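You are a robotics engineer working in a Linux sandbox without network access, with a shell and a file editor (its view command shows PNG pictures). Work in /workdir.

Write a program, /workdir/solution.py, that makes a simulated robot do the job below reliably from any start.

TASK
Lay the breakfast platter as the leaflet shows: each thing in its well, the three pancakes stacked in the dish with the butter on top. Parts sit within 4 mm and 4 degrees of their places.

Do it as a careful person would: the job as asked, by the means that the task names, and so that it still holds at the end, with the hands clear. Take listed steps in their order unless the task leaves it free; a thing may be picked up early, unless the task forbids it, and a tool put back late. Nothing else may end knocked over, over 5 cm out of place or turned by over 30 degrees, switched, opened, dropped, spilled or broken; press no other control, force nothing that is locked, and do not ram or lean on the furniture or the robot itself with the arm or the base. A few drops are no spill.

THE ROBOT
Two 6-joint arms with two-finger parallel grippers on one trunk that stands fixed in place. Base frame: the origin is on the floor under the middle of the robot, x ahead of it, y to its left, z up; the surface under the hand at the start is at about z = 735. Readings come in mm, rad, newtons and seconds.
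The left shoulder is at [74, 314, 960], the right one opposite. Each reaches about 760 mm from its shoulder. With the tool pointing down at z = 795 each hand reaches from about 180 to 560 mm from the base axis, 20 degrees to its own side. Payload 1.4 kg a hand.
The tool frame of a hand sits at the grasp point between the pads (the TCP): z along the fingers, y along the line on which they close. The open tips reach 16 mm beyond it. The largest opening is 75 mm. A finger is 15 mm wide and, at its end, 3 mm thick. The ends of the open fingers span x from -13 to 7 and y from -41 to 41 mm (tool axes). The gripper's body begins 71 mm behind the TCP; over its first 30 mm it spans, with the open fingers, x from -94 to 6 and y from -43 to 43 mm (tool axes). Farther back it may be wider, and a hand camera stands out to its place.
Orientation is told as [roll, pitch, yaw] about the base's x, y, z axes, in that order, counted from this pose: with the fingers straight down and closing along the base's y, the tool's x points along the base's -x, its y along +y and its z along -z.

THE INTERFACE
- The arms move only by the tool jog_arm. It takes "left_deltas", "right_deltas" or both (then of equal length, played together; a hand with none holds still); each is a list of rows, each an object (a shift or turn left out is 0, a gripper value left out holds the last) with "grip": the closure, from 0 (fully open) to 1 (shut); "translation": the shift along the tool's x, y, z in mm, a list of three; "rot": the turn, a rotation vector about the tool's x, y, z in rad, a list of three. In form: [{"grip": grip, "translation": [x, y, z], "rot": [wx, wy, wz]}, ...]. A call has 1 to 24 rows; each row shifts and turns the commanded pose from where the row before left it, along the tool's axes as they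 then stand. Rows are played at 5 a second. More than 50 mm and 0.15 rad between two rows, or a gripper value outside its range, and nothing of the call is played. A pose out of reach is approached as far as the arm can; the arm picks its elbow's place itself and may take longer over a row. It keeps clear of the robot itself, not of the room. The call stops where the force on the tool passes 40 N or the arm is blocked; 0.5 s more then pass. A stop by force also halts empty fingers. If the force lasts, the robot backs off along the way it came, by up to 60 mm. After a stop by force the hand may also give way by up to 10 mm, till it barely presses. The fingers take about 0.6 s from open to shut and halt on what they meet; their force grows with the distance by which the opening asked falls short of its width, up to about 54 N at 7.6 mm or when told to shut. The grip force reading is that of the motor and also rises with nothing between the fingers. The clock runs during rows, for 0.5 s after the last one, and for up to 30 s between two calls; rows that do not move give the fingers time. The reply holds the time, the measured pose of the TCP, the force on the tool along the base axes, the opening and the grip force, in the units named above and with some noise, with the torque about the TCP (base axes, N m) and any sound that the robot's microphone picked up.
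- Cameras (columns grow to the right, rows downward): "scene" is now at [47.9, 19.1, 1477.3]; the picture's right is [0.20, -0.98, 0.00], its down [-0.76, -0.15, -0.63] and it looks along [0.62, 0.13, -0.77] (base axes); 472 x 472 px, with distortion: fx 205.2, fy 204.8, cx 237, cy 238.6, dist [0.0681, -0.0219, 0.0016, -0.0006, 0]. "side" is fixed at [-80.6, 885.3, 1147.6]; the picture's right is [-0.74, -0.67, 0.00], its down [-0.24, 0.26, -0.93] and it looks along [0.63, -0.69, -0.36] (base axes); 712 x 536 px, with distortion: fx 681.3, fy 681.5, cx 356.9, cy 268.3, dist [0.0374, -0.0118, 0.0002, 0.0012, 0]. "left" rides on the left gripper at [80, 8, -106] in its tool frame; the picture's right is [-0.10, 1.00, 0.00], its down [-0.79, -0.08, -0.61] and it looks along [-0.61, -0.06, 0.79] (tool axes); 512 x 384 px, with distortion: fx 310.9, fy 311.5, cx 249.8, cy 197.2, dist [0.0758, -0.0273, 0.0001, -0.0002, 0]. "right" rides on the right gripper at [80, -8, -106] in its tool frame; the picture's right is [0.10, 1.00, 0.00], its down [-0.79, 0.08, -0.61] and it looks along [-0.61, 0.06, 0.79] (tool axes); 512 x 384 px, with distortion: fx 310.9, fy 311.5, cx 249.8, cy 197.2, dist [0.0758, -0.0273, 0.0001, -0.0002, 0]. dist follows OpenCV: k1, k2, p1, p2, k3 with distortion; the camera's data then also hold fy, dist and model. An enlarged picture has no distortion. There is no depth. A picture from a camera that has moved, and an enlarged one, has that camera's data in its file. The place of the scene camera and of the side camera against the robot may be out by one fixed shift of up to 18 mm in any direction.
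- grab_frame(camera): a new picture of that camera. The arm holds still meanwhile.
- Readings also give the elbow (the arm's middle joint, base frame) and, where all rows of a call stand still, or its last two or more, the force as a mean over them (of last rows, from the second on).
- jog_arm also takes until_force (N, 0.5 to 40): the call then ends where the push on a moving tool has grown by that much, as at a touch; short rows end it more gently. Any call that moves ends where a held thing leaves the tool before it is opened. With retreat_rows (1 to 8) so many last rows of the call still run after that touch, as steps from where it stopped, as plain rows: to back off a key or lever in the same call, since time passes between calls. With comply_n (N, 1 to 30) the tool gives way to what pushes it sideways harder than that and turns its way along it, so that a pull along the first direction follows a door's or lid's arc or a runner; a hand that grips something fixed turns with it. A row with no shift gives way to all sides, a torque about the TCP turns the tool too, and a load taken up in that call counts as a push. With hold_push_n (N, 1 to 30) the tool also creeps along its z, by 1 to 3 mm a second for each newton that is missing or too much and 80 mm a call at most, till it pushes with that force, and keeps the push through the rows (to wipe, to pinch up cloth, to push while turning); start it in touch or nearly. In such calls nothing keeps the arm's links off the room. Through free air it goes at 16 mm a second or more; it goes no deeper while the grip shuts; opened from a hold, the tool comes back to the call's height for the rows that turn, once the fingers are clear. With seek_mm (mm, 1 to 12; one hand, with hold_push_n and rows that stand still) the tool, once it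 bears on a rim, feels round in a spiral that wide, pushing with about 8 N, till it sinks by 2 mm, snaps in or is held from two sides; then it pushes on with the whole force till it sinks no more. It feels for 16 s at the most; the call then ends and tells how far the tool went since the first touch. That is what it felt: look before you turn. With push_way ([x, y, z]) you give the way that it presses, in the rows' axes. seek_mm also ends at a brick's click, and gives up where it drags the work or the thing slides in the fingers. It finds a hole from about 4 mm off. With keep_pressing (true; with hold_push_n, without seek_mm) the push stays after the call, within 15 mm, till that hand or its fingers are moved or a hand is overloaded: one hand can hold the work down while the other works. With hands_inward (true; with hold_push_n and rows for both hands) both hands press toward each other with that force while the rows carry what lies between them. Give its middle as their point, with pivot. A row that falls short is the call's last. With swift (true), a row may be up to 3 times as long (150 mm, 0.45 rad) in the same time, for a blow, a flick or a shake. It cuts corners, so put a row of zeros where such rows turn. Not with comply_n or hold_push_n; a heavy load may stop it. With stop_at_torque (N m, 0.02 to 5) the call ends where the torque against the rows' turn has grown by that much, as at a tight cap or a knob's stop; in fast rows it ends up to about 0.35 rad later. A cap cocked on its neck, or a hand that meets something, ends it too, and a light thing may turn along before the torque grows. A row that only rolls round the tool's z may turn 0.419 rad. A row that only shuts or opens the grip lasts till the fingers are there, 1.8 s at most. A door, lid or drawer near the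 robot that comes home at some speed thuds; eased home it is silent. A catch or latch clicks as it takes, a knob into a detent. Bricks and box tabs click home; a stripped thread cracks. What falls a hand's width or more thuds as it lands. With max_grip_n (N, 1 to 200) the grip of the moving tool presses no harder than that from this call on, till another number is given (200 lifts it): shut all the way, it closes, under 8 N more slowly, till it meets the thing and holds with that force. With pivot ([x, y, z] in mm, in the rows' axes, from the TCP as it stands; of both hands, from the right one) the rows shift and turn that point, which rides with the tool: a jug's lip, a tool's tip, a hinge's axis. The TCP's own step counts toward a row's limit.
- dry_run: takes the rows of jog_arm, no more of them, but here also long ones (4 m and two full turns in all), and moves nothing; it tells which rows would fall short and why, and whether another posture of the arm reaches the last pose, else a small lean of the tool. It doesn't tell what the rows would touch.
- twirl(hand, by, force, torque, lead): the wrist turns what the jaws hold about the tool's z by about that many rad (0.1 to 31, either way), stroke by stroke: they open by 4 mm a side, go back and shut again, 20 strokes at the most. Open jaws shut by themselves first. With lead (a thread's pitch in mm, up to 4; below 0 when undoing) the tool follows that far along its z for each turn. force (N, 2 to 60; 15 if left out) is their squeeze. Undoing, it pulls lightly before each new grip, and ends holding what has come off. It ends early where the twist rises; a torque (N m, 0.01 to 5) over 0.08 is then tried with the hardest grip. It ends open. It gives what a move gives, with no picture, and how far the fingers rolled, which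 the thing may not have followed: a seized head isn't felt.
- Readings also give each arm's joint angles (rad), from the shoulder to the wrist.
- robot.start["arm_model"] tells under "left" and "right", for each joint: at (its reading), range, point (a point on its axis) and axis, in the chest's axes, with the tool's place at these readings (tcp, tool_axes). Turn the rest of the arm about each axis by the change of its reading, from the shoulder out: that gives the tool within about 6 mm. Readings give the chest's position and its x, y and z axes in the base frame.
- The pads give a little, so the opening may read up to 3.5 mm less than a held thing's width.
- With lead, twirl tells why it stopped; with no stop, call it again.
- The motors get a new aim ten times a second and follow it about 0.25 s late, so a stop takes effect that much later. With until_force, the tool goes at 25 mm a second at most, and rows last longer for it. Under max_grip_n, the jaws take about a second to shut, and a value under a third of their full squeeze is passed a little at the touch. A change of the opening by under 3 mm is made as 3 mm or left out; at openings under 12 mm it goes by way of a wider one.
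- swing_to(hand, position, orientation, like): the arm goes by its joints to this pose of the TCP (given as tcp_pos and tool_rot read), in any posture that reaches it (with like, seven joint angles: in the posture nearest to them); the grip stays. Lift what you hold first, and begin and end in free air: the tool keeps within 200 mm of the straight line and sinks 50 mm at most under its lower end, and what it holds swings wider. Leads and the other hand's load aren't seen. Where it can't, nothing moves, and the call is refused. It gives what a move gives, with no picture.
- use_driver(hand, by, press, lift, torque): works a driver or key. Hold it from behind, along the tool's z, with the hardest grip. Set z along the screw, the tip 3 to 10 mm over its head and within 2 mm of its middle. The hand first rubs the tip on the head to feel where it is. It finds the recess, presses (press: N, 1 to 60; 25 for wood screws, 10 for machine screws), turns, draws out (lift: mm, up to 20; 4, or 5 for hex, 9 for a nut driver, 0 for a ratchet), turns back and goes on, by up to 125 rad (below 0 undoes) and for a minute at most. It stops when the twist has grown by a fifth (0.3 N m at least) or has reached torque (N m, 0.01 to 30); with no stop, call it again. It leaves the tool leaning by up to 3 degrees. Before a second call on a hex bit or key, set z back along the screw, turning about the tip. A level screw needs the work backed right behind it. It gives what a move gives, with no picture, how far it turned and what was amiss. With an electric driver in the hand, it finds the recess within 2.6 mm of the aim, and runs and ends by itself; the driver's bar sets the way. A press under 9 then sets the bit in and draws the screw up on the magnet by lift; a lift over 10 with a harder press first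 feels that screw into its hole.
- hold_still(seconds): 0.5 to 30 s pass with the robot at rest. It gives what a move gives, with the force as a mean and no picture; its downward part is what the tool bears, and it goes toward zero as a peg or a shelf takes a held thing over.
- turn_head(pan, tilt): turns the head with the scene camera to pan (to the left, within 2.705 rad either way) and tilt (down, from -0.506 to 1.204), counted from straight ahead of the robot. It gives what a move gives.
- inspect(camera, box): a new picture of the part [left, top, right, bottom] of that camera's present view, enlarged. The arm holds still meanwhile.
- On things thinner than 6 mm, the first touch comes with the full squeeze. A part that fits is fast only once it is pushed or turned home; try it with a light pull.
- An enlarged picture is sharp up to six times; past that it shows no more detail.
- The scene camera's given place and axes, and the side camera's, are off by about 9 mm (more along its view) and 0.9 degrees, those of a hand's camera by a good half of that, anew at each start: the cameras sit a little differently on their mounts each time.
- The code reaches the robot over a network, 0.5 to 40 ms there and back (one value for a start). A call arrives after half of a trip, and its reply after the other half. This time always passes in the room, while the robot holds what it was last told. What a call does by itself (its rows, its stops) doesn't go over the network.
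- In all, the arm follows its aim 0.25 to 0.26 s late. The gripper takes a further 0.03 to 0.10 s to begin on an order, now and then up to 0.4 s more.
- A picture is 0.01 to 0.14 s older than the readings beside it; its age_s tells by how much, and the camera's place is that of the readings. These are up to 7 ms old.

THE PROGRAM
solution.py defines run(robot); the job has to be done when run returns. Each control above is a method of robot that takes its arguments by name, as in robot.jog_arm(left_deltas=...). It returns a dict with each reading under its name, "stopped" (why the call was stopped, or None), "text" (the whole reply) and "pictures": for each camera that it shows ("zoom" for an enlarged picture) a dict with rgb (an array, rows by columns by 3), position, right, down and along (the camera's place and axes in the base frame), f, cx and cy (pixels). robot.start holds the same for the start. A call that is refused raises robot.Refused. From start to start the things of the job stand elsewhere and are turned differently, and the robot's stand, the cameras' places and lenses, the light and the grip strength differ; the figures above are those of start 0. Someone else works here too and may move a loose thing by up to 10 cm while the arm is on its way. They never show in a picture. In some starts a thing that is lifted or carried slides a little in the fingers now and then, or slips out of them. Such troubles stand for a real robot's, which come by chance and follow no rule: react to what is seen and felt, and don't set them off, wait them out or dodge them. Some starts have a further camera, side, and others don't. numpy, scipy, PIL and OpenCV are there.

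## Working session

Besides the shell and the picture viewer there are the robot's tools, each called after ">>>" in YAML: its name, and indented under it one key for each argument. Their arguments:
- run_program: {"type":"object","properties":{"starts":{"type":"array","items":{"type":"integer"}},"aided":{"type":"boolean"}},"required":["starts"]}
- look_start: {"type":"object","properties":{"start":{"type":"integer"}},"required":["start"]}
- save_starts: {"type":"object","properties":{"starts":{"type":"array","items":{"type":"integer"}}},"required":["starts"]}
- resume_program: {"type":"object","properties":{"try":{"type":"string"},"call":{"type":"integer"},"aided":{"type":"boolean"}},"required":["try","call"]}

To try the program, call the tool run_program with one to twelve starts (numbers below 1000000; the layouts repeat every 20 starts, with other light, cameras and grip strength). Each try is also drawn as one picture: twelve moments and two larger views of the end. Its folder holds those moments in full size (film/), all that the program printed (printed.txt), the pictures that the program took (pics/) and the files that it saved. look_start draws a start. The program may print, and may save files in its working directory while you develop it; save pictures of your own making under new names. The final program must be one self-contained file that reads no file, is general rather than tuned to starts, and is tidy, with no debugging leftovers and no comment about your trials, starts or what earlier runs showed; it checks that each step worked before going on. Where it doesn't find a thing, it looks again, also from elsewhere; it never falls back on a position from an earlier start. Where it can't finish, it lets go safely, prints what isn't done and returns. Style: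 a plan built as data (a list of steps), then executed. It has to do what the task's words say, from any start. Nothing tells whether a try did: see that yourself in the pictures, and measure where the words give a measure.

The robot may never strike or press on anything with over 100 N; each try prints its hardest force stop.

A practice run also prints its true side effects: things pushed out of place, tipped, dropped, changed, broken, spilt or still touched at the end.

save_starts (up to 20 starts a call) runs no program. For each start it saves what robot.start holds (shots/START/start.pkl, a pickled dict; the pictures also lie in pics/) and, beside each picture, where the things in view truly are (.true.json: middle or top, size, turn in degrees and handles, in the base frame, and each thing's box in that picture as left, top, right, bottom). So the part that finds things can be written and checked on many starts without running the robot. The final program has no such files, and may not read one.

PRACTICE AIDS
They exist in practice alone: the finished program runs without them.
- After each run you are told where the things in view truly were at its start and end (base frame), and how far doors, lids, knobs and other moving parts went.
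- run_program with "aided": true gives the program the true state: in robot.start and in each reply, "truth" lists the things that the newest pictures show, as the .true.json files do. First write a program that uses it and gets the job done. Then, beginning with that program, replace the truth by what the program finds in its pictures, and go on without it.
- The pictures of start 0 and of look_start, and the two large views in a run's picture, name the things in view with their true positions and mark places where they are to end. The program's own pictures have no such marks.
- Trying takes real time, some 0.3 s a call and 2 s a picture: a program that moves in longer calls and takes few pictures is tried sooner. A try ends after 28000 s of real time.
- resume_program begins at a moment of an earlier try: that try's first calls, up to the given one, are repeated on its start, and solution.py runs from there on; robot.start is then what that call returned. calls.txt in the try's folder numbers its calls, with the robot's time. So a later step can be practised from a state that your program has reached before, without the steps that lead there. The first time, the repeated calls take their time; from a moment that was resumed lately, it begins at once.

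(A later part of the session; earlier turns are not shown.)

```bash
cd /workdir/dev; cat src/g_world.py
```

```text
# ---------------------------------------------------------------- the table and what lies on it

CELL = 2.
GRID_CENTRE, GRID_HALF = np.array([480., 0.]), np.array([420., 860.])
GRID = np.dstack(np.meshgrid(*(c + np.arange(-h, h + 1, CELL) for c, h in zip(GRID_CENTRE, GRID_HALF)), indexing='ij'))
RING_ON_BOARD = (117, -80, 7)
SLAB_CENTRE = np.array([0., 0., 835.])
ON_SLOT_RIM = [pose(rot_x(side * 15 * DEG), (0, side * 1.3, 2.2)) for side in (-1, 1)]     # a handle with one edge on the rim
SURE, LIKELY, CLEAR, FOUND = .88, .75, .68, .5      # grades of a fit
WOOD_LIKE = ('egg', 'cruet')                        # kinds for which wood and its shadows can pass


def cells(points):
    """Flat indices into a height map."""
    ij = np.clip(((points[..., :2] - GRID[0, 0]) / CELL + .5).astype(np.int32), 0, np.array(GRID.shape[:2], np.int32) - 1)
    return ij[..., 0] * GRID.shape[1] + ij[..., 1]


def disc(radius):
    n = int(round(radius / CELL))
    return (np.hypot(*np.mgrid[-n:n + 1, -n:n + 1]) <= n + .3).astype(np.uint8)


def grid_in(T):
    return (GRID - T[:2, 3]) @ rot_z(heading(T))[:2, :2]


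def beyond_rectangle(points, half, corner):
    """How far points lie outside a rectangle with round corners; negative inside."""
    over = np.abs(points) - half + corner
    return np.linalg.norm(np.maximum(over, 0), axis=-1) + np.minimum(over.max(-1), 0) - corner


def raise_to(heights, points):
    np.maximum.at(heights.reshape(-1), cells(points), points[:, 2])


def likeness(tone, colour):
    """How well tones, taken against the wood's, agree with a colour: 0 to 1."""
    mean, spread = np.array(COLOURS[colour], np.float32)
    return 1 / (1 + (((tone - mean) / spread) ** 2).sum(-1) / 6) ** 3


def wood_tone(view, platter):
    uv = view.project(apply(platter, np.insert(np.mgrid[-100:101:8., -165:166:8.].reshape(2, -1).T, 2, 0, axis=1)))
    tone = sample(view.tone, uv)
    return np.median(tone[view.contains(uv) & wooden(tone)], 0)


def hold_level(T, goal):
    """Equations that let T slide and spin, but keep the height and the lean of a goal."""
    weights = np.array([.1, .1, 2, 2 / DEG, 2 / DEG, .2 / DEG])
    return np.diag(weights), weights * twist_between(T, goal, T[:3, 3])


def usual_way_up(kind, T):
    """Of the poses that look the same, the one that is most like the thing's pose on the platter."""
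    if kind == 'napkin':
        turns = [flip @ rot_z(a) for flip in (np.eye(3), rot_x(np.pi)) for a in around(360)]
        return T @ pose(max(turns, key=lambda R: (T[0, :3] @ R[:, 2]) - T[2, :3] @ R[:, 0]))
    return T @ pose(rot_x(np.pi)) if kind in ('pancake', 'butter') and T[2, 2] < 0 else T


def edge_directions(tone, noise):
    """The direction of the tone's slope in each pixel as a vector at twice its angle, of length up to 1 on a clear edge."""
    aa = ab = bb = 0
    for channel, weight in enumerate(CONTRAST):
        a, b = np.gradient(tone[..., channel] * weight)
        aa, ab, bb = aa + a * a, ab + a * b, bb + b * b
    return np.dstack([aa - bb, 2 * ab]) / (aa + bb + noise)[..., None]


def roundness(view, centres, radius):
    """How much of the outline of a ball at each of these centres shows in the picture."""
    scale = float(1 / np.median(view.mm_per_pixel(centres))) if len(centres) else 1.
    doubled = edge_directions(view.tone, .0008 / scale ** 2)
    doubled = cv2.GaussianBlur(doubled * (cv2.dilate(view.taken, disc(4)) == 0)[..., None], (0, 0), 2 * scale)
    way = unit(centres - view.pose[:3, 3])
    first = unit(np.cross(way, (0, 1, 0)))
    a = around(24)[:, None]
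    uv = view.project(centres[:, None] + radius * (np.cos(a) * first[:, None] + np.sin(a) * np.cross(way, first)[:, None]))
    out = unit(uv - uv.mean(1, keepdims=True))
    weights = np.stack([out[..., 1] ** 2 - out[..., 0] ** 2, 2 * out[..., 0] * out[..., 1]], -1)
    parts = [(sample(doubled, uv[i:i + 30000]) * weights[i:i + 30000]).sum(-1).mean(1) for i in range(0, len(uv), 30000)]
    return np.maximum(np.concatenate(parts + [[]]), 0)


@dataclass(eq=False)
class Thing:
    kind: str
    pose: np.ndarray = None     # None while it is lost
    seat: np.ndarray = None     # its place in the platter's frame
    views: list = field(default_factory=list)       # pictures of it where it now lies
    hidden: bool = False        # whether it is only presumed to lie under another thing
    last_seen: np.ndarray = None
    mirages: list = field(default_factory=list)     # where the head's camera has seemed to show it since it was last held

    @property
    def shape(self):
        return SHAPES[self.kind]

    def lose(self):
        self.last_seen, self.pose, self.views, self.hidden = self.pose[:3, 3], None, [], False

    def triangles(self):
        return apply(self.pose, self.shape.vertices)[self.shape.faces]

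    def points(self):
        return apply(self.pose, np.vstack([self.shape.points, self.shape.vertices]))


class World:
    """Everything seen so far, in a frame in which the platter is level."""

    def __init__(self, platter):
        self.platter, self.boards, self.fixtures, self.things = platter, [], [], []
        self.slab = Thing('slab', pose(p=SLAB_CENTRE))
        self.failures = []                                              # hands and tool poses at which a move went wrong
        self.wood = {}                                                  # the wood's tone in each camera
        self.leaflet = np.zeros(GRID.shape[:2], np.float32)             # heights
        self.clutter = np.zeros(GRID.shape[:2], bool)                   # where something unknown may stand
        self.level()

    def level(self):
        """Rebuild the height map of the table, the boards and the platter."""
        ground = np.full(GRID.shape[:2], TABLE, np.float32)
        for board in self.boards:
            ground[beyond_rectangle(grid_in(board), BOARD_HALF, 15) < 0] = BOARD_TOP
        local = grid_in(self.platter)
        ground[beyond_rectangle(local, PLATTER_HALF, 20) < 0] = PLATTER_TOP
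        for x, y, r in ROUND_WELLS.values():
            ground[np.linalg.norm(local - (x, y), axis=-1) < r] = PLATTER_TOP - WELL_DEPTH
        for x, y, a, b in SLOTS.values():
            ground[(np.abs(local - (x, y)) < (a, b)).all(-1)] = PLATTER_TOP - WELL_DEPTH
        for fixture in self.fixtures:
            raise_to(ground, fixture.points())
        self.ground, self.sunken = ground, (beyond_rectangle(local, PLATTER_HALF, 20) < -3).reshape(-1)
        front = np.mean([board[0, 3] - BOARD_HALF[0] for board in self.boards] or [self.platter[0, 3] - 170])
        self.on_table = (GRID[..., 0] > max(front, 190)).reshape(-1)

    def others(self, thing=None):
        return [other for other in self.things if other is not thing and other.pose is not None]

    def upon(self, thing):
        """The things that lie on a thing."""
        if thing.pose is None:
            return []
        bottom = thing.points()[:, 2].min()
        return [other for other in self.others(thing) if other.points()[:, 2].min() > bottom + 3
                and np.linalg.norm((other.pose - thing.pose)[:2, 3]) < min(.7 * thing.shape.radius, 30)]

    def beneath_others(self, thing):
        """The poses that a thing would have right under each of the things that lie on it, the lowest first."""
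        above = sorted(self.upon(thing), key=lambda other: other.pose[2, 3])
        return [shifted(thing.pose, (other.pose - thing.pose)[:3, 3] * (1, 1, 0)) for other in above]

    def miss(self, thing):
        """A thing that does not show where it was is lost; but a pancake may be hidden under the next one."""
        if any(thing.kind == other.kind for other in self.upon(thing)):
            thing.pose, thing.views, thing.hidden = self.beneath_others(thing)[0], [], True
        else:
            thing.lose()

    def least_grade(self, thing, T):
        """How good a fit from near by has to be to be believed."""
        return CLEAR if thing.kind in WOOD_LIKE or self.clutter.reshape(-1)[cells(T[:3, 3])] else FOUND

    def heights(self, *without):
        heights = self.ground.copy()
        for other in self.others():
            if other not in without:
                raise_to(heights, other.points())
        return cv2.morphologyEx(heights, cv2.MORPH_CLOSE, np.ones((2, 2), np.uint8))

    def hiding(self, eye, centre, radius, without=None):
        """The triangles of whatever may stand between an eye and a ball."""
        way = unit(centre - eye)
        near = [other for other in self.others(without)
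                if np.linalg.norm(np.cross(other.pose[:3, 3] - eye, way)) < radius + other.shape.radius]
        return [other.triangles() for other in near + [self.slab]]

    def tones(self, view, uv=None):
        return (view.tone if uv is None else sample(view.tone, uv)) - self.wood[view.camera]

    def find_boards(self, view):
        tone, covered, _ = plan_view(view, self.tones(view), BOARD_TOP, GRID_CENTRE, GRID_HALF, CELL)
        evidence = (likeness(tone, 'green') - likeness(tone, 'wood')) * covered
        self.boards = []
        for side in (1, -1):
            best, n = (0,), 105
            for yaw in np.arange(-12, 12.1, 1.) * DEG:
                local = np.mgrid[-n:n + 1, -n:n + 1].transpose(1, 2, 0) * CELL @ rot_z(yaw)[:2, :2]
                beyond = (np.abs(local) - BOARD_HALF).max(-1)
                template = (np.clip(-beyond, -1, 1) * (beyond < 16)).astype(np.float32)
                score = cv2.filter2D(evidence, -1, template) * (side * grid_in(self.platter)[..., 1] > 200)
                if score.max() > best[0]:
                    best = (score.max(), pose(rot_z(yaw), (*GRID.reshape(-1, 2)[score.argmax()], BOARD_TOP)))
            if best[0] > 4000:
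                self.boards.append(best[1])
                if side > 0:
                    self.fixtures = [Thing('ring', best[1] @ pose(p=RING_ON_BOARD))]
        self.level()

    def find_leaflet(self, view):
        """The leaflet leans back from its lower edge, which is where paper begins behind the platter."""
        tone, covered, points = plan_view(view, self.tones(view), TABLE, self.platter[:2, 3] + (290, 0), (170, 340), CELL)
        paper = ((tone[..., 1] > -.08) & (tone[..., 2] < -.26) & covered).astype(np.uint8)
        paper = cv2.morphologyEx(paper, cv2.MORPH_OPEN, np.ones((2, 9), np.uint8))
        front = points[paper.argmax(0), np.arange(paper.shape[1]), :2][paper.any(0)]
        best = (60, None)
        for yaw in np.arange(-30, 30.1, .5) * DEG:
            local = front @ rot_z(yaw)[:2, :2]
            agree = np.abs(local[:, :1] - local[:, 0]) < 2.5
            row = agree[agree.sum(1).argmax()] if len(front) else agree
            if row.sum() > best[0]:
                best = (row.sum(), pose(rot_z(yaw), (*front[row].mean(0), TABLE)))
        edge = best[1] if best[1] is not None else self.platter @ pose(p=(170, 0, 0))
        local = grid_in(edge)
        within = (local[..., 0] > -2) & (np.abs(local[..., 1]) < 240)
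        self.leaflet = np.where(within, TABLE + np.minimum(8 + 1.5 * local[..., 0], 270), 0).astype(np.float32)

    def find_clutter(self, view):
        """Mark sharp outlines that belong to nothing known."""
        tone, covered, _ = plan_view(view, self.tones(view), TABLE, GRID_CENTRE, GRID_HALF, CELL)
        steep = np.linalg.norm(np.stack(np.gradient(tone, axis=(0, 1)), -1) * CONTRAST[:, None], axis=-2)
        odd = ((steep * (.6, 1)).max(-1) > .07) | (likeness(tone, 'wood') < .03) | ~covered
        known = (self.ground > TABLE).astype(np.uint8)
        for thing in self.others():
            known.reshape(-1)[cells(view.on_plane(view.project(thing.points()), TABLE))] = 1
        odd &= (cv2.dilate(known, disc(18)) == 0) & (GRID[..., 0] > 260) & (np.abs(grid_in(self.platter)[..., 1]) > 340)
        odd &= cv2.erode(self.on_table.reshape(odd.shape).astype(np.uint8), disc(20)) > 0
        self.clutter = cv2.morphologyEx(odd.astype(np.uint8), cv2.MORPH_CLOSE, disc(16)) > 0

    # -- measuring things

    def resting(self, thing):
        """A prior that makes a thing touch what is under it, and lie flat where that is flat."""
        heights = self.heights(thing, *self.upon(thing))
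        floor, bumps = cv2.erode(heights, disc(4)).reshape(-1), cv2.dilate(heights, disc(2)).reshape(-1)

        def prior(T):
            points = apply(T, thing.shape.points[:1500])
            under = cells(points)
            gap = np.clip(0, (points[:, 2] - bumps[under]).min(), (points[:, 2] - floor[under]).min())
            firm = 1 / (1.2 + (points[:, 2] - floor[under]).min() - (points[:, 2] - bumps[under]).min())
            up = T[2, :3]
            faces = np.vstack([np.eye(3), -np.eye(3)]) if thing.kind in BOXES else np.array([UP, -UP, unit(up * (1, 1, 0))])
            lean = np.cross(T[:3, :3] @ faces[(faces @ up).argmax()], UP)
            flat = bumps[under].max() - floor[under].min() < 1 and np.linalg.norm(lean) < .35
            stiff = 0 if thing.kind == 'egg' else 1 / DEG if flat else .2 / DEG if thing.kind in RIVALS else .04 / DEG
            return np.diag([0, 0, firm, stiff, stiff, 0]), np.r_[0, 0, -gap * firm, stiff * lean]
        return prior

    def near_seat(self, thing, T):
        return thing.seat is not None and np.linalg.norm((self.platter @ thing.seat - T)[:3, 3]) < 15

    def mark_wells(self, view):
        """Keep the rims of the wells and slots from being taken for the outlines of things."""
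        view.taken = np.zeros(view.rgb.shape[:2], np.uint8)
        for rim in RIMS:
            rim = apply(self.platter, rim)
            uv = view.project(rim)
            width = int(2 + 1.2 / view.mm_per_pixel(rim).mean())
            for a, b in zip(uv, np.roll(uv, 1, 0)):
                if view.contains(np.array([a, b]), -60).all():
                    cv2.line(view.taken, *(tuple(int(round(x)) for x in end) for end in (a, b)), 1, width)

    def fit(self, thing, T, views, reaches, prior, shape=None, fussy=1.):
        """Fit a thing's outline, and grade it by outline and colours; `fussy` tells how much the colours count."""
        shape = shape or thing.shape
        hiding = {view: view.blockers + self.hiding(view.pose[:3, 3], T[:3, 3], shape.radius, thing) for view in views}

        def edges_of(T, view, reach):
            points, along, keys, share = outline(shape.rough if shape.rough and reach > 2 else shape, T, view, hiding[view])
            shown = (points[:, 2] > PLATTER_TOP) | ~self.sunken[cells(points)]
            if len(points):
                shown &= keys.any(1) | (sample(view.taken, view.project(points)) == 0)
            return points[shown], along[shown], keys[shown], share
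        fit = fit_edges(T, views, edges_of, reaches, prior)
        points, colours = apply(fit.pose, shape.points[:400]), shape.colours[shape.point_face[:400]]
        grades = []
        for view, match in zip(views, fit.match):
            seen = view.sees(points, hiding[view] + [apply(fit.pose, shape.vertices)[shape.faces]])
            tone = self.tones(view, view.project(points))
            likes = [likeness(tone[seen & (colours == c)], c) for c in set(colours)]
            weights = [min(len(like), 4 if c == 'steel' else 12) for c, like in zip(set(colours), likes)]
            colour = sum(w * like.mean() for w, like in zip(weights, likes) if w) / max(sum(weights), 1)
            fit.colour += colour / len(views)
            grades.append(match * min(1., colour / fussy / (.45 if view.camera == 'scene' else .22)))
        fit.grade = float(np.dot(grades, fit.sight) / max(sum(fit.sight), .3))
        return fit

    def unexplained(self, view, thing):
        """The pixels that may show a thing: the free part of the working area, and the tops that it may lie on."""
        small = np.dstack(np.meshgrid(*(np.arange(0, n, 4.) for n in view.size)))
        spots = view.on_plane(small, PLATTER_TOP + 5)
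        local = np.abs(apply(inverse(self.platter), spots) - (60, 0, 0))
        inside = (local[..., 0] < 270) & (local[..., 1] < 600) & (self.leaflet.reshape(-1)[cells(spots)] < TABLE + 60)
        inside[inside] = view.sees(spots[inside], view.blockers + [self.slab.triangles()])
        free = np.ones(view.rgb.shape[:2], np.uint8)
        for other in sorted(self.others(thing), key=lambda other: other.pose[2, 3]):
            corners = apply(other.pose, other.shape.vertices)
            uv = view.project(corners).astype(np.int32)
            if view.contains(uv).any():
                cv2.fillConvexPoly(free, cv2.convexHull(uv), 0)
                if thing.kind in BEARS.get(other.kind, ()):
                    cv2.fillConvexPoly(free, cv2.convexHull(uv[corners[:, 2] > corners[:, 2].max() - 1.5]), 1)
        return free * cv2.resize(inside.astype(np.uint8), tuple(view.size), interpolation=cv2.INTER_NEAREST)

    def candidates(self, thing, view, near=None, count=7):
        """Spots on the table, or on what stands there, where the picture suggests this thing."""
        tone, colour, half = self.tones(view), LOOKS[thing.kind][0], min(thing.shape.height / 2, 20)
        like = likeness(tone, colour)
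        if colour != 'shell':
            like /= like + likeness(tone, 'wood') + likeness(tone, 'green') + .1
        like *= self.unexplained(view, thing)
        score, covered, points = plan_view(view, like, BOARD_TOP + half, GRID_CENTRE, GRID_HALF, 2 * CELL)
        blur = {'dish': 28, 'lid': 4, 'butter': 6, 'fork': 8, 'spoon': 8}.get(thing.kind, 11)
        score = cv2.GaussianBlur(score * covered, (0, 0), blur / (2 * CELL))
        if near is not None:
            score *= np.linalg.norm(points[..., :2] - near[:2], axis=-1) < 160
        if thing.kind == 'egg':
            score[score < .12] = 0
            score[score > 0] = score[score > 0] ** .5 * roundness(view, points[score > 0], 23)
        peaks = np.flatnonzero((score == cv2.dilate(score, disc(8))) & (score > .2 * score.max()) & (score > .02))
        spots = points.reshape(-1, 1, 3)[peaks[np.argsort(-score.reshape(-1)[peaks])[:count]]]
        rays = spots + np.linspace(90, 0, 46)[:, None] * (view.pose[:3, 3] - spots) / (view.pose[2, 3] - spots[..., 2:])
        landed = rays[..., 2] < np.maximum(self.floor(thing)[cells(rays)], BOARD_TOP) + half + 1
        return list(rays[np.arange(len(rays)), landed.argmax(1)])

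    def floor(self, thing):
        """The heights of what is broad enough to bear a thing."""
        return cv2.erode(self.heights(thing, *self.upon(thing)), disc(6)).reshape(-1)

    def guesses(self, thing, view, spot, attitudes, count=3):
        """The poses near a spot at which the thing's colours and outline roughly agree with the picture."""
        shape, eye, floor = thing.shape, view.pose[:3, 3], self.floor(thing)
        frame = aligning(UP, unit(spot - eye))
        play, distance = int(6 + shape.radius / 4) * 2, np.linalg.norm(spot - eye)
        n = int(shape.radius * 1.6 + play)
        patch = spot + np.insert(np.mgrid[-n:n + 1, -n:n + 1].transpose(1, 2, 0), 2, 0, axis=-1) @ frame.T
        tone = self.tones(view, view.project(patch))
        doubled = cv2.GaussianBlur(edge_directions(tone, .002), (0, 0), 1.5).reshape(-1, 2)
        names = sorted(set(shape.colours))
        likes = np.array([cv2.GaussianBlur(likeness(tone, c), (0, 0), 1).ravel() for c in names])
        steps = np.mgrid[-play:play + 1:2, -play:play + 1:2].reshape(2, -1).T
        own, colours = shape.points[:260], shape.colours[shape.point_face[:260]]

        def to_patch(points):
            d = (points - eye) @ frame
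            return d[:, :2] / d[:, 2:] * distance

        def indices(points):
            ij = np.clip(np.round(to_patch(points)).astype(int) + n + steps[:, None], 0, 2 * n)
            return ij[..., 0] * (2 * n + 1) + ij[..., 1]

        def settle(T, through):
            """T slid along a camera ray until it rests."""
            for _ in range(2):
                points = apply(T, own)
                T = shifted(T, -through / through[2] * (points[:, 2] - floor[cells(points)]).min())
            return T

        found = []
        for R in attitudes:
            key = own[(colours == LOOKS[thing.kind][0]) & (shape.normals[shape.point_face[:260]] @ R.T @ frame[:, 2] < 0)]
            T = settle(pose(R, spot - R @ (key.mean(0) if len(key) else np.zeros(3))), frame[:, 2])
            seen = view.sees(apply(T, own), [apply(T, shape.vertices)[shape.faces]])
            points, along = outline(shape, T, view, count=70)[:2]
            if seen.sum() < 10 or len(points) < 10:
                continue
            angle = 2 * np.arctan2(*(to_patch(points + along) - to_patch(points)).T[::-1])
            edge = -(doubled[indices(points)] * np.c_[np.cos(angle), np.sin(angle)]).sum(-1).mean(1)
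            score = 2 * edge + likes[np.searchsorted(names, colours[seen]), indices(apply(T, own[seen]))].mean(1)
            step = frame[:, :2] @ steps[score.argmax()] * np.linalg.norm(T[:3, 3] - eye) / distance
            found.append((score.max(), settle(shifted(T, step), frame[:, 2])))
        return [T for _, T in sorted(found, key=lambda pair: -pair[0])[:count]]

    def possible(self, thing, fit, view):
        """Whether a fit can be believed: enough in sight, not within the leaflet, nor where the head was misled before."""
        T = fit.pose
        points = apply(T, thing.shape.points[:200])
        under = cells(points)
        in_leaflet = (self.leaflet.reshape(-1)[under] > points[:, 2] + 10) & (self.ground.reshape(-1)[under] == TABLE)
        mirage = view.camera == 'scene' and any(np.linalg.norm(place - T[:3, 3]) < 11 for place in thing.mirages)
        return fit.sight[0] > .45 and in_leaflet.mean() < .3 and not mirage

    def is_rival(self, thing, fit, view):
        """Whether what was taken for the fork is rather the spoon, or the other way round."""
        if thing.kind not in RIVALS:
            return False
        eye, rival = view.pose[:3, 3], RIVALS[thing.kind]
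        way = unit(apply(fit.pose, HANDLE_MIDDLE) - eye)
        if any(np.linalg.norm(np.cross(apply(other.pose, HANDLE_MIDDLE) - eye, way)) < 11
               for other in self.others() if other.kind == rival):
            return True
        return any(self.fit(thing, T, [view], (3, 2, 1.5, 1), self.resting(thing), SHAPES[rival]).match[0] > fit.match[0]
                   for T in (fit.pose, pose(rot_z(heading(fit.pose)), fit.pose[:3, 3])))

    def search(self, thing, view, near=None):
        """The best fit of a lost thing anywhere in a picture, or near a point; None if there is none."""
        best, merit, prior, reaches = None, -np.inf, self.resting(thing), (4, 3, 2, 1.5, 1)
        spots = [(spot, 0) for spot in self.candidates(thing, view, near)]
        if near is not None:
            spots.append((near, 0))
        elif thing.seat is not None and view.camera == 'scene':
            spots.append(((self.platter @ thing.seat)[:3, 3], .35))
        for attitudes, handicap in zip(LOOKS[thing.kind][1:], (0, .2)):
            for spot, doubt in spots:
                for T in self.guesses(thing, view, spot, attitudes):
                    fit = self.fit(thing, T, [view], reaches, prior)
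                    worth = fit.merit * min(fit.sight[0] / .7, 1) - handicap - doubt
                    if worth > merit and self.possible(thing, fit, view) and not self.is_rival(thing, fit, view):
                        best, merit = fit, worth
                if best and best.grade > SURE:
                    break
            if best and best.grade > LIKELY:
                break
        return best

    def locate(self, thing, view):
        """The best fit where a thing is thought to be; failing that, leaning there; failing that, nearby."""
        T, prior, reaches = thing.pose, self.resting(thing), (6, 4, 3, 2, 1.5, 1)
        fit = best_of(self.fit(thing, start, [view], reaches, prior, fussy=.4) for start in [T] + self.beneath_others(thing))
        if self.near_seat(thing, T):
            fit = best_of([fit, self.fit_seated(thing, T, [view])])
        if fit.grade < LIKELY:
            foot = T[:3, 3] - thing.shape.height / 2 * UP
            leaning = [twisted(T, np.r_[2 * UP, turn_of(R)], foot) for R in tilts((9, 6))]
            fit = best_of([fit] + [self.fit(thing, T, [view], reaches, prior, fussy=.4) for T in leaning])
        other = self.search(thing, view, T[:3, 3]) if fit.grade < LIKELY else None
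        if other is None or other.grade < CLEAR:
            return fit
        return other if other.merit > fit.merit + min(.1 + np.linalg.norm((other.pose - T)[:3, 3]) / 200, .3) else fit

    def fit_seated(self, thing, T, views, off=np.eye(4)):
        """The best fit of a thing that has the height and the lean of its place, or of a pose that is off by so much."""
        seat, stiff = self.platter @ thing.seat @ off, 0 if thing.kind == 'egg' else 5 / DEG

        def prior(T):
            lean = np.cross(T[:3, :3] @ seat[2, :3], UP)
            return np.diag([0, 0, 2, stiff, stiff, 0]), np.r_[0, 0, 2 * (seat - T)[2, 3], stiff * lean]
        upright = aligning(T[:3, :3] @ seat[2, :3], UP) @ T[:3, :3]
        starts = (pose(upright, seat[:3, 3]), pose(upright if stiff else T[:3, :3], np.r_[T[:2, 3], seat[2, 3]]))
        return best_of(self.fit(thing, start, views, (3, 2, 1.5, 1, 1), prior, fussy=.4) for start in starts)

    def refine(self, thing, T, views):
        """The best fit to several pictures among the poses that look much like T."""
        fit = partial(self.fit, thing, views=views, prior=self.resting(thing), fussy=1. if thing.pose is None else .4)
        if thing.kind == 'cup':
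            body = fit(T, reaches=(5, 3, 2, 1.5), shape=SHAPES['bare cup']).pose
            known = (T if thing.pose is None else thing.pose)[:3, :3]
            starts = [self.turned_to_handle(thing, pose(aligning(known[:, 2], body[:3, 2]) @ known, body[:3, 3]), views)]
        else:
            rough = [fit(T @ pose(R), reaches=(5, 3, 2)) for R in FLAT + LOOKALIKES.get(thing.kind, [])]
            starts = [start.pose for start in sorted(rough, key=lambda fit: -fit.merit)[:3]]
        best = best_of(fit(start, reaches=(2, 1.5, 1, 1)) for start in starts)
        best.pose = usual_way_up(thing.kind, best.pose)
        if not self.near_seat(thing, best.pose):
            return best
        leans = best.pose[2, :3] @ thing.seat[2, :3] < np.cos(6 * DEG)
        options = [(best, .14 if leans or len(views) > 1 else .35), (self.fit_seated(thing, best.pose, views), 0)]
        if thing.kind in RIVALS:
            options += [(self.fit_seated(thing, best.pose, views, off), .04 if len(views) > 1 else .15) for off in ON_SLOT_RIM]
        log('  options', *options)
        return max(options, key=lambda option: option[0].merit - option[1])[0]

    def confirms(self, thing, view):
        """Whether a picture shows a thing just where it is thought to be, or hides that spot."""
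        fit = self.fit(thing, thing.pose, [view], (4, 3, 2, 1.5, 1), lambda T: hold_level(T, thing.pose), fussy=.6)
        change = twist_between(thing.pose, fit.pose, thing.pose[:3, 3])
        log('confirm', thing, fit, change[:3], change[5] / DEG)
        still = np.linalg.norm(change[:3]) < 2.5 and abs(change[5]) < min(3 / thing.shape.radius, 2.5 * DEG)
        return fit.sight[0] < .3 or (fit.grade > .6 and still)

    def turned_to_handle(self, cup, T, views):
        """A cup's pose, turned about its axis until its handle covers most blue beside its body."""
        angles = np.arange(-180, 180, 1.5) * DEG
        turned = T @ pose(rot_z(angles))
        loop = apply(turned, cup.shape.points[np.hypot(*cup.shape.points[:, :2].T) > 31][:60])
        evidence = .05 * np.exp(-(angles / .2) ** 2) * (cup.pose is not None)
        for view in views:
            eye, body = view.pose[:3, 3], apply(T, SHAPES['bare cup'].vertices * 1.04)[SHAPES['bare cup'].faces]
            beside = view.sees(loop, view.blockers + self.hiding(eye, T[:3, 3], cup.shape.radius, cup))
            beside[beside] = unhidden(eye, loop[beside], [body], -100)
            tone = self.tones(view, view.project(loop))
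            blue = likeness(tone, 'blue')
            blue /= blue + sum(likeness(tone, colour) for colour in ('wood', 'green', 'white')) + .01
            evidence += ((blue - .4) * beside).mean(1)
        return turned[cv2.GaussianBlur(evidence, (0, 0), 1).argmax()]

    def move_platter(self, T):
        """Take over a new level pose of the platter; what stands on it goes along."""
        T = pose(rot_z(heading(T)), (*T[:2, 3], PLATTER_TOP))
        for thing in self.others():
            if self.on_platter(thing.pose):
                thing.pose, thing.views = T @ inverse(self.platter) @ thing.pose, []
        self.platter = T
        self.level()

    def on_platter(self, T, margin=0.):
        return beyond_rectangle(apply(inverse(self.platter), T[:3, 3])[:2], PLATTER_HALF, 20) < margin
```

```bash
cd /workdir/dev; cat src/k_plan.py src/l_job.py | head -c 29000
```

```text
# ---------------------------------------------------------------- the plan

@dataclass(eq=False)
class Step:
    """Put a thing of this kind over the middle of a well or slot."""
    kind: str
    well: str
    height: float = 0.          # of its bottom above the well's floor
    sinks: float = 0.           # how far it goes into a close fit
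    let_go: float = 0.          # how far above its place it is let go; below zero, it is pressed home
    attitude: np.ndarray = field(default_factory=lambda: np.eye(3))
    thing: Thing = None
    leeway: float = 2.4         # mm and degrees; it grows with each try
    tries: int = 0              # how many are left
    dead_ends: int = 0          # how often in a row no move was found

    @property
    def seat(self):
        """The thing's place in the platter's frame."""
        x, y = {**ROUND_WELLS, **SLOTS}[self.well][:2]
        return pose(self.attitude, (x, y, self.height - WELL_DEPTH - (SHAPES[self.kind].vertices @ self.attitude[2]).min()))


PLAN = [
    Step('dish', 'dish', sinks=WELL_DEPTH, let_go=-.5),
    Step('pancake', 'dish', 6),
    Step('pancake', 'dish', 30),
    Step('pancake', 'dish', 54),
    Step('butter', 'dish', 77.7),
    Step('egg cup', 'egg cup', sinks=WELL_DEPTH, let_go=-.5),
    Step('cruet', 'cruet', sinks=WELL_DEPTH, let_go=-.5),
    Step('pot', 'pot', sinks=WELL_DEPTH, let_go=-.5),
    Step('egg', 'egg cup', 28.2, let_go=-1.5),
    Step('lid', 'pot', 33.8, sinks=6, let_go=-.5),
    Step('cup', 'cup', sinks=WELL_DEPTH, let_go=-.5, attitude=rot_z(-np.pi / 2)),
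    Step('napkin', 'napkin', sinks=WELL_DEPTH, attitude=rot_y(np.pi / 2)),
    Step('spoon', 'spoon', sinks=WELL_DEPTH, let_go=1),
    Step('fork', 'fork', sinks=WELL_DEPTH, let_go=1),
]


# ---------------------------------------------------------------- doing the job

HEAD_TILT = 1.05
LEFT_KINDS = ('dish', 'pancake', 'butter', 'egg cup', 'egg')    # for these, a search by hand begins on the left
ROUNDS, TRIES = 3, 14
MOST_LEEWAY = 3.7       # mm and degrees
# Where to try for a close fit, in mm along and across the fingers' pads; there is a new look before each round.
PECKS = ([(0, 0), (0, 0)], [(0, 0), (1.5, 0), (-1.5, 0)], [(0, 0), (0, 1.5), (0, -1.5)],
         [(2, 2), (-2, -2), (-2, 2), (2, -2), (0, 0)])
PADS = np.array([0, 0, 8.])


class Job:
    def __init__(self, robot):
        self.robot, self.world, self.head = robot, None, np.eye(4)
        self.arms = {hand: Arm(robot, hand) for hand in SIDES}
        self.models = {hand: arm.model for hand, arm in self.arms.items()}
        self.steps = [replace(step) for step in PLAN]

    # -- getting ready

    def park(self, arm):
        if not arm.parked:
            side = SIDES[arm.hand]
            T = arm.model.base() @ pose(rot_z(.9 * side) @ DOWN, (220, 540 * side, 980))
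            if self.world is None:
                arm.follow([crossing(arm.model, arm.tool, T, False)])
            else:
                arm.travel(T, Room(self.world), margin=25)
            arm.parked = True

    def use(self, hand):
        """Hand out an arm, with the other one out of its way."""
        self.park(next(arm for arm in self.arms.values() if arm.hand != hand))
        return self.arms[hand]

    def overview(self):
        """The whole table in one sharp picture from the head."""
        for arm in self.arms.values():
            self.park(arm)
        lens = self.robot.start['pictures']['scene']
        size = int(.62 * lens['f'])
        corners = [(int(lens['cx'] + i * (size - 4)), int(lens['cy'] + .42 * lens['f'] - j * (size - 4)))
                   for j in (1, 1.6) for i in (-1.5, -.5, .5)]
        view = mosaic([View(self.robot.inspect(camera='scene', box=[u, v, u + size, v + size])['pictures']['zoom'], 'scene')
                       for u, v in corners])
        view.pose, view.slack = self.head @ view.told, 1.5
        return view

    def prepare(self):
        self.robot.turn_head(pan=0., tilt=HEAD_TILT)
        for _ in range(3):
            view = self.overview()
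            fit = fit_platter(view, search_platter(view, pose(p=(430, 0, PLATTER_TOP)), 200, 15 * DEG), (6, 4, 3, 2, 1.5, 1, 1))
            if fit.match[0] > .7:
                break
        else:
            raise Trouble('the platter is not to be seen')
        centre = view.on_plane(view.project(fit.pose[:3, 3]), PLATTER_TOP)
        self.world = world = World(pose(rot_z(heading(fit.pose)), centre))
        self.head = world.platter @ inverse(fit.pose)
        view.pose = self.head @ view.told
        world.slab.pose = shifted(world.slab.pose, view.pose[:3, 3] - view.told[:3, 3])
        world.wood['scene'] = wood_tone(view, world.platter)
        world.find_boards(view)
        world.find_leaflet(view)
        world.things = sorted((Thing(step.kind) for step in self.steps), key=lambda thing: list(LOOKS).index(thing.kind))
        for thing in world.things:
            self.spot(thing, view)
        world.find_clutter(view)
        for hand in SIDES:
            self.calibrate(self.use(hand))
        world.slab.pose = pose(p=SLAB_CENTRE + np.mean([model.values[0, :3] for model in self.models.values()], 0))
        for thing in world.things:
            if thing.pose is None:
                with suppress(Trouble):
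                    self.find(thing)

    def calibrate(self, arm, count=10):
        """Learn the arm's errors from pictures of the platter, taken in postures as unlike as can be."""
        world, room = self.world, Room(self.world)
        spots = apply(world.platter, np.array([(0., 0, 0), (-40, 90, 0), (-40, -90, 0), (40, 90, 0), (40, -90, 0)]))
        options = [viewpoints(arm.model, room, spot, 265, tilts((0, 1), (18, 6), (36, 10)), 45) for spot in spots]
        T, q, cost = (np.concatenate(column) for column in zip(*options))
        q, novelty, waiting, tones = q * (2, 1.5, 1, 1, 1.5, .7), 2 - cost + T[:, 2, 2] * -.1, [], []
        for _ in range(count + 6):
            chosen = novelty.argmax()
            novelty = np.minimum(novelty, np.linalg.norm(q - q[chosen], axis=1) - .3 * cost)
            novelty[chosen] = -np.inf
            arm.travel(T[chosen], room, FULL_OPENING, 45)
            waiting.append((arm.look(), arm.joints, arm.aim - arm.joints))
            for sighting in waiting[::-1]:
                view, joints, drive = sighting
                view.pose = arm.model.tool(joints, drive) @ arm.model.mount()
                view.blockers = []
                fit = fit_platter(view, search_platter(view, world.platter, 60, 9 * DEG), (8, 6, 5, 4, 3, 2, 1.5, 1, .7))
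                if fit.match[0] < .75 or fit.sight[0] < .2:
                    break
                waiting.pop()
                tones.append(wood_tone(view, fit.pose))
                log('cal', arm.hand, fit.pose[:3, 3] - world.platter[:3, 3])
                lever = np.eye(6)
                lever[:3, 3:] = np.cross(np.eye(3), view.pose[:3, 3] - fit.pose[:3, 3])
                arm.model.learn(joints, drive, world.platter @ inverse(fit.pose) @ view.pose, lever.T @ fit.information @ lever)
            if len(tones) >= count:
                break
        if len(tones) < 5:
            raise Trouble(f'the {arm.hand} camera does not make out the platter')
        world.wood[arm.hand] = np.median(tones, 0)

    # -- finding and measuring

    def spot(self, thing, view):
        """Search a picture for a lost thing."""
        world = self.world
        world.mark_wells(view)
        fit = world.search(thing, view)
        if fit is not None and fit.grade > .3:
            fit = world.refine(thing, fit.pose, [view])
        log('spot', thing.kind, fit)
        far = view.camera == 'scene'
        if fit is not None and fit.grade > (FOUND if far else CLEAR):
            view.slack = 2.
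            thing.pose, thing.views = fit.pose, [view]
            thing.mirages += [fit.pose[:3, 3]] * far
            if world.near_seat(thing, fit.pose):
                with suppress(Trouble):
                    self.study(thing)

    def survey(self):
        """See from the head whether all is where it is thought to be; look closer at what is not, and search for what is lost."""
        world, view = self.world, self.overview()
        fit = self.platter_in(view)
        if fit is not None:
            self.follow_platter(fit.pose)
            view.pose = world.platter @ inverse(fit.pose) @ view.pose
        world.mark_wells(view)
        steady = []
        for thing in sorted(world.others(), key=lambda thing: -thing.pose[2, 3]):
            before = thing.pose
            if not any(other in steady for other in world.upon(thing)) and not world.confirms(thing, view):
                with suppress(Trouble):
                    thing.views = []
                    self.study(thing)
            if thing.pose is not None and np.linalg.norm((thing.pose - before)[:3, 3]) < 3:
                steady.append(thing)
        for thing in world.things:
            if thing.pose is None:
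                self.spot(thing, view)

    def find(self, thing):
        """Look for a lost thing from the head, then with the hands' cameras, nearest to where it last was first."""
        self.survey()
        x, y = self.world.platter[:2, 3]
        spots = [np.array([max(x + dx, 200), y + dy, BOARD_TOP]) for dx in (-170, 10, 170) for dy in range(-450, 451, 180)]
        origin = np.array([0, y + (400 if thing.kind in LEFT_KINDS else -400), 0])
        if thing.last_seen is not None:
            origin = thing.last_seen
            spots.append(origin)
        for spot in sorted(spots, key=lambda spot: np.linalg.norm((spot - origin)[:2])):
            if thing.pose is None:
                with suppress(Trouble):
                    self.spot(thing, self.look_at(np.r_[spot[:2], BOARD_TOP], 300))
        if thing.pose is None:
            thing.mirages = []
            raise Hopeless(f'the {thing.kind} is nowhere to be seen')

    def look_at(self, point, distance, thing=None, unlike=()):
        """A hand's picture of a point or a thing: from above, or from a direction unlike those of some earlier pictures."""
        world, room, best = self.world, Room(self.world), (np.inf,)
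        leans = np.array(tilts((0, 1), (15, 6), (30, 10), (45, 12), (58, 14)))
        ways = leans[:, :, 2]
        costs = 3 * (np.max([(ways @ unit(view.pose[:3, 3] - point)) ** 2 for view in unlike], 0) if unlike else 1 - ways[:, 2])
        if thing is not None:
            surface = apply(thing.pose, thing.shape.points[:60])
            costs += [-6 * unhidden(eye, surface, world.hiding(eye, point, thing.shape.radius, thing)).mean()
                      for eye in point + distance * ways]
        for hand, arm in self.arms.items():
            T, _, cost = viewpoints(arm.model, room, point, distance, leans)
            cost += .6 * arm.parked + costs[(((T @ arm.model.mount())[:, :3, 3] - point) @ ways.T).argmax(1)]
            if len(cost) and cost.min() < best[0]:
                best = (cost.min(), hand, T[cost.argmin()])
        if not np.isfinite(best[0]):
            raise Trouble('no camera can get there')
        arm = self.use(best[1])
        arm.travel(best[2], room, FULL_OPENING)
        view = arm.look()
        self.anchor(arm, view)
        return view

    def platter_in(self, view):
        """The fit of the platter in a picture; None if too little of it shows."""
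        world, reaches = self.world, (5, 4, 3, 2, 1.5, 1, .7)
        hiding = view.blockers + [thing.triangles() for thing in world.others() if world.on_platter(thing.pose, 60)]
        if view.sees(apply(world.platter, PLATTER_EDGES[0]), hiding).sum() < 30:
            return None
        fit = fit_platter(view, world.platter, reaches, hiding, lambda T: pull_toward(T, world.platter, 2.5, .25 * DEG))
        if fit.match[0] > .55:
            return fit
        start = search_platter(view, world.platter, 110, 21 * DEG)
        other = fit_platter(view, start, reaches, view.blockers, lambda T: pull_toward(T, start, 3, .6 * DEG))
        log('platter?', fit.match, other.match, (other.pose - world.platter)[:3, 3])
        return other if other.match[0] > .7 else None

    def follow_platter(self, T):
        change = twist_between(self.world.platter, T, T[:3, 3])
        log('anchor', change[:3], change[3:] / DEG)
        if np.linalg.norm(change[:2]) > 5 or abs(change[5]) > 1.2 * DEG:
            self.world.move_platter(T)

    def anchor(self, arm, view):
        """Where a hand's picture shows the platter, let that correct the hand's pose, or the platter's if it has moved."""
        fit = self.platter_in(view)
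        if fit is not None:
            self.follow_platter(fit.pose)
            correction = self.world.platter @ inverse(fit.pose)
            arm.offset, view.pose = correction @ arm.offset, correction @ view.pose
            view.blockers = [apply(correction, triangles) for triangles in view.blockers]
            if arm.load is not None:
                arm.load.pose = arm.tool @ arm.held

    def measure(self, thing, view):
        """Bring a thing's pose up to date with a hand's picture of it."""
        world = self.world
        world.mark_wells(view)
        fit = world.locate(thing, view)
        if fit.sight[0] < .2:
            return
        views = thing.views[-2:] + [view]
        joint = world.refine(thing, fit.pose, views)
        if len(views) > 1 and (joint.match[-1] < fit.match[0] - .15 or min(joint.match) < .4):
            views = [view]
            joint = world.refine(thing, fit.pose, views)
        log('measure', thing, joint)
        if fit.grade < .4 or max(fit.grade, joint.grade) < world.least_grade(thing, joint.pose):
            log('missing', thing, fit)
            world.miss(thing)
            raise Trouble(f'the {thing.kind} is not where it was')
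        view.slack = .5 if world.on_platter(joint.pose) else 1.5
        thing.pose, thing.views, thing.hidden = joint.pose, views, False

    def study(self, thing):
        """Measure a thing from two sides; it takes three to tell which way an egg points."""
        distance = 140 + 2 * max(thing.shape.radius / 1.5, 25)
        for _ in range(3):
            if sum(view.camera != 'scene' for view in thing.views) < (3 if thing.kind == 'egg' else 2):
                self.measure(thing, self.look_at(thing.pose[:3, 3], distance, thing, thing.views))

    def measure_held(self, arm, view):
        """Measure how the load sits in the fingers."""
        world, thing, tool, expected = self.world, arm.load, arm.tool, arm.load.pose
        pads, axes = apply(tool, PADS), tool[:3, :3]
        shape = thing.shape.squeezed(arm.held[1, :3], min((arm.opening + 1) / 56, 1)) if thing.kind in SQUASH else thing.shape
        world.mark_wells(view)

        def fit_from(start, give):
            def prior(T):
                leeway = np.array([1.5 * give, .8, .8 * give, DEG, 2.5 * DEG * give, DEG])
                weights, lever = np.kron(np.eye(2), axes.T) / leeway[:, None], np.eye(6)
                lever[:3, 3:] = np.cross(np.eye(3), T[:3, 3] - pads)
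                return weights @ lever, weights @ twist_between(T, start, pads)
            return world.fit(thing, start, [view], (4, 3, 2, 1.5, 1, 1), prior, shape, fussy=.15)

        def between_pads(T):
            x, y, z = apply(inverse(tool) @ T, shape.points).T
            return ((np.abs(x) < 6) & (np.abs(y) > arm.opening / 2 - 1.5) & (np.abs(z) < 14)).any()

        def evidence(fit):
            uv = view.project(outline(shape, fit.pose, view, view.blockers, 400)[0])
            return fit.contrast * len(np.unique(uv // 6, axis=0)) ** .6 * fit.colour ** .3
        fit = fit_from(expected, .8)
        if fit.merit < 1.2 and thing.kind not in RIVALS:
            slips = [twisted(expected, np.r_[-z * UP, axes[:, 1] * a * DEG], pads)
                     for z in range(0, 29, 5) for a in range(-24, 25, 12)]
            others = [fit_from(T, 2.) for T in slips if between_pads(T)]
            other = max((other for other in others if between_pads(other.pose)), key=evidence, default=fit)
            fit = other if evidence(other) > 1.22 * evidence(fit) else fit
        log('held', thing, fit, twist_between(expected, fit.pose, pads)[:3] @ axes, twist_between(expected, fit.pose, pads)[3:] @ axes / DEG)
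        if fit.grade > .3:
            thing.pose, arm.held = fit.pose, inverse(tool) @ fit.pose

    # -- moving things

    def below(self, step):
        """The step whose thing this step's thing rests on, if any."""
        earlier = [other for other in self.steps[:self.steps.index(step)] if other.well == step.well]
        return earlier[-1] if earlier else None

    def place_of(self, step):
        return self.world.platter @ step.seat

    def goal(self, step):
        """Where to let go: what goes into or onto another thing follows that thing's small offset."""
        T, below = shifted(self.place_of(step), step.let_go * UP), self.below(step)
        if below is not None:
            share = .5 if step.well == 'dish' else 1.
            T = shifted(T, share * (below.thing.pose - self.place_of(below))[:3, 3] * (1, 1, 0))
        return T

    def error(self, step):
        """How far a step's thing is from its place: a shift in mm and a turn in degrees."""
        T, place = step.thing.pose, self.place_of(step)
        if step.kind in ('napkin', 'pancake'):
            angle = np.arccos(min(abs(T[:3, 2] @ place[:3, 2]), 1))
        else:
            angle = angle_between(T, place @ symmetries(step.kind, 360)).min()
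        return (T - place)[:3, 3], angle / DEG

    def done(self, step):
        if step.thing is None or step.thing.pose is None or step.thing.hidden:
            return False
        shift, angle = self.error(step)
        return max(np.linalg.norm(shift), angle) < step.leeway

    def hover(self, arm, T, room, least, opening):
        """A pose above T at which the hand is clear of everything."""
        for height in range(least, 200, 10):
            above = within_reach(arm.model, shifted(T, height * way_out(T)))
            if room.hand_gap(arm.hand, posture(arm.model, above)[0], above, opening, 6) > 10:
                break
        return above

    def approach(self, thing, step):
        """Plan a move, and look at its thing from over the grasp until the plan stands; None if no move is needed after all."""
        world, ready = self.world, None
        for _ in range(5):
            if thing.kind == 'egg':
                self.study(thing)
            if thing is step.thing and self.done(step):
                return None
            move = plan_move(world, self.models, thing, self.goal(step) if thing is step.thing else None, ready)
            arm, T = self.use(move.hand), thing.pose @ move.grasp
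            if ready and ready[0] == move.hand and arm.near(T, .3, 30):
                return move
            room = Room(world)
            arm.travel(self.hover(arm, T, room, 55, FULL_OPENING), room, FULL_OPENING)
            view, ready = arm.look(), (move.hand, arm.tool)
            if world.on_platter(thing.pose):
                self.anchor(arm, view)
            self.measure(thing, view)
        raise Trouble(f'no steady view of the {thing.kind}')

    def pick(self, thing, move):
        """Close the fingers on a thing and lift it; return the tool's pose at the grasp."""
        world, arm, T = self.world, self.arms[move.hand], thing.pose @ move.grasp
        room, q = Room(world, thing), posture(arm.model, T)[0]
        choices = [(min(move.width + spare, FULL_OPENING), margin) for spare, margin in ((22, 6), (18, 3), (13, 2), (9, 2))]
        opening = next((width for width, margin in choices if room.hand_gap(arm.hand, q, T, width, margin) > .8), move.width + 7)
        world.failures.append((arm.hand, T))
        above = self.hover(arm, T, Room(world), 20, opening)
        arm.go_straight(above, closure(opening))
        arm.settle(above, PADS, within(1.5, 5, 2.5), 3)
        arm.go_straight(shifted(T, 2 * way_out(T)))
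        miss = arm.settle(T, PADS, within(1, 1, 1.5), 10)
        if np.linalg.norm(miss) > 5:
            raise Trouble(f'the fingers did not get down around the {thing.kind}')
        arm.shut(GRASPS[thing.kind].force)
        log('pick', thing.kind, move.hand, move.final, 'tilt', np.arccos(-T[2, 2]) / DEG, 'open', opening, 'miss', miss, 'opening', arm.opening, arm.reply[arm.hand + '_finger_force'])
        thing.views, thing.mirages = [], []
        if not -SQUASH.get(thing.kind, min(5.5, .65 * move.width)) < arm.opening - move.width < 6:
            raise Trouble(f'the fingers did not close on the {thing.kind} as expected')
        off, T = inverse(arm.tool) @ T, arm.tool
        arm.load, arm.held = thing, pose(rot_y(turn_of(off)[1]), off[:3, 3] * (1, 0, 1)) @ move.held
        arm.rise(25)
        world.failures.pop()
        return T

    def release_pose(self, arm, target, room, steady):
        """The tool's pose that brings the load to a target, or to just above it.

        The load is turned as suits the arm best, and if `steady`, as little as may be.
        """
        T = target @ symmetries(arm.load.kind, 72) @ inverse(arm.held)
        T = np.concatenate([shifted(T, lift * UP) for lift in (0, 1.5, 3, 5)])
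        cost = strain(arm.model, T, arm.opening, room) + 1.5 * (T[:, 2, 3] - T[0, 2, 3])
        cost += steady * np.minimum(4 * angle_between(arm.tool, T), 2)
        if not np.isfinite(cost).any():
            raise Trouble(f'the {arm.load.kind} cannot be put there the way it is held')
        return T[cost.argmin()]

    def deliver(self, arm, target, step=None):
        """Carry the load to a resting place or to a step's goal, measure how it hangs over that, and set it down."""
        looks, rounds = 0, list(PECKS)
        for _ in range(6 + 2 * len(PECKS)):
            room = Room(self.world, arm.load)
            T = self.release_pose(arm, self.goal(step) if step else target, room, looks > 0)
            depth = max(step.sinks - (T @ arm.held - self.place_of(step))[2, 3], 0) if step else 0
            if not (looks and arm.near(T, .2, 20)):
                arm.travel(shifted(T, (SLIDE + 8) * UP), room)
                looks = 1
            elif looks == 1 and step:
                arm.go_straight(shifted(T, (depth + 7) * UP))
                looks = 2
            elif self.lower(arm, T, depth, rounds.pop(0)) or not rounds:
                return
            else:
                arm.go_straight(shifted(T, (depth + 9) * UP))
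            view = arm.look()
            self.anchor(arm, view)
            self.measure_held(arm, view)
        raise Trouble(f'the {arm.load.kind} does not stay put in the fingers')

    def lower(self, arm, T, depth, pecks):
        """Lower the load until the tool is at T, which takes it `depth` mm into a close fit; tell whether it got past the rim."""
        load = apply(T @ arm.held, arm.load.shape.vertices)
        foot = apply(inverse(T), np.r_[(T @ arm.held)[:2, 3], load[:, 2].min()])
        across = unit(T[:3, 1] * (1, 1, 0))
        leeway = within(.6, 1, .8 if arm.load.shape.radius > 60 else 1.5)
        self.world.failures.append((arm.hand, T))
        if arm.miss(T, foot)[2] < -depth - 14:
            arm.go_straight(shifted(T, (depth + 6) * UP))
        for x, y in pecks:
            aim = shifted(T, x * np.cross(across, UP) + y * across)
            miss = arm.settle(shifted(aim, max(depth - 1, 0) * UP), foot, leeway, 16, hover=(3, 9))
            if np.linalg.norm(miss) > 4:
                raise Trouble(f'the {arm.load.kind} does not get over its place')
            log('above', miss)
            miss = arm.set_down(aim, foot)
            log('down', miss, depth)
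            home = miss[2] > -.6 * depth or depth < 3
            if home:
                break
        self.world.failures.pop()
        return home

    def put(self, move, step, origin, grasp):
        """Set the load down as planned; failing that, back where it came from. Then let go and see where it is."""
        arm, thing = self.arms[move.hand], self.arms[move.hand].load
        for target, goal_of in ((move.target, step if move.final else None), (origin, None)):
            try:
                self.deliver(arm, target, goal_of)
                break
            except Trouble as trouble:
                if arm.load is None:
                    raise
                print(f'{step.kind}: {trouble}')
                self.world.failures.append((arm.hand, grasp))
                arm.rise(20)
        else:
            arm.travel(shifted(grasp, 25 * UP), Room(self.world, thing))
            arm.go_straight(grasp)
        self.let_go(arm)
        view = arm.look()
        self.anchor(arm, view)
        self.measure(thing, view)
        if move.final:
            step.leeway = min(step.leeway + .3, MOST_LEEWAY)
            self.study(thing)

    def let_go(self, arm):
        """Open the fingers as far as there is room, and take the hand up and away."""
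        thing, T, width = arm.load, arm.tool, max(arm.opening, GRASPS[arm.load.kind].width.min())
        thing.pose, room = T @ arm.held, Room(self.world, thing)
        spare = next((spare for spare in (16, 12, 8)
                      if room.hand_gap(arm.hand, arm.q, shifted(T, 2 * UP), width + spare, 2) > .8), 6)
        arm.open_to(max(width + spare, 13))
        log('opened', spare, (arm.tool - T)[:3, 3])
        arm.go_straight(self.hover(arm, T, Room(self.world), 70 if thing.shape.radius > 60 else 55, FULL_OPENING))
        arm.open_to(FULL_OPENING)

    def in_the_way(self, step):
        """The topmost thing, if any, that lies on this step's thing or on its place."""
        earlier = [other.thing for other in self.steps[:self.steps.index(step)] if other.well == step.well or self.done(other)]
        thing, found = step.thing, []
        for T, level in ((thing.pose, thing.pose[2, 3]), (self.place_of(step), 0)):
            covered = np.zeros(GRID.shape[0] * GRID.shape[1], bool)
            covered[cells(apply(T, thing.shape.points))] = True
            found += [other for other in self.world.others(thing) if other not in earlier
                      and other.pose[2, 3] > level and covered[cells(other.points())].sum() > 120]
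        return max(found, key=lambda other: other.pose[2, 3], default=None)

    def neighbour(self, thing):
        """The nearest thing, if any, that may keep the hand from a thing and is not in its place yet."""
        placed = [step.thing for step in self.steps if self.done(step)]
        distances = {other: np.linalg.norm((other.pose - thing.pose)[:2, 3]) - other.shape.radius
                     for other in self.world.others(thing) if other not in placed}
        return min((other for other in distances if distances[other] < 100), key=distances.get, default=None)

    def assign(self, step):
        """Give a step the nearest thing of its kind that no earlier step has. A lost one counts as near: it may be in the way."""
        taken, place = [other.thing for other in self.steps[:self.steps.index(step)]], self.place_of(step)
        free = [thing for thing in self.world.things if thing.kind == step.kind and thing not in taken]
        step.thing = min(free, key=lambda thing: 10 if thing.pose is None else np.linalg.norm((thing.pose - place)[:3, 3]))
        step.thing.seat = step.seat

    def next_step(self):
        """The first step that is not done, or no longer, and that can be tried."""
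        for step in self.steps:
            self.assign(step)
            below = self.below(step)
            if self.done(step):
                step.leeway = MOST_LEEWAY
            elif step.tries > 0 and (below is None or self.done(below)):
                return step
        return None

    def work_on(self, step):
        """Search for a step's thing, clear the way for it, or move it toward its place."""
        thing = step.thing
        step.tries -= 1
        try:
            if thing.pose is None:
                self.find(thing)
                return
            thing = self.in_the_way(step) or (step.dead_ends > 1 and self.neighbour(thing)) or thing
            step.dead_ends = min(step.dead_ends, 1) if thing is step.thing else 0
            move = self.approach(thing, step)
            if move is not None:
                origin = thing.pose
                self.put(move, step, origin, self.pick(thing, move))
            log('error', step.kind, *self.error(step))
        except Trouble as trouble:
            print(f'{step.kind}: {trouble}')
            self.recover()
            if isinstance(trouble, Hopeless):
                step.tries, step.dead_ends, step.leeway = step.tries - 2, step.dead_ends + 1, MOST_LEEWAY
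                self.look_again(thing)

    def look_again(self, thing):
        """Measure a thing and what is around it afresh; if no hand's camera gets to see it, it counts as lost."""
        if thing.pose is None:
            return
        thing.views = []
     
```

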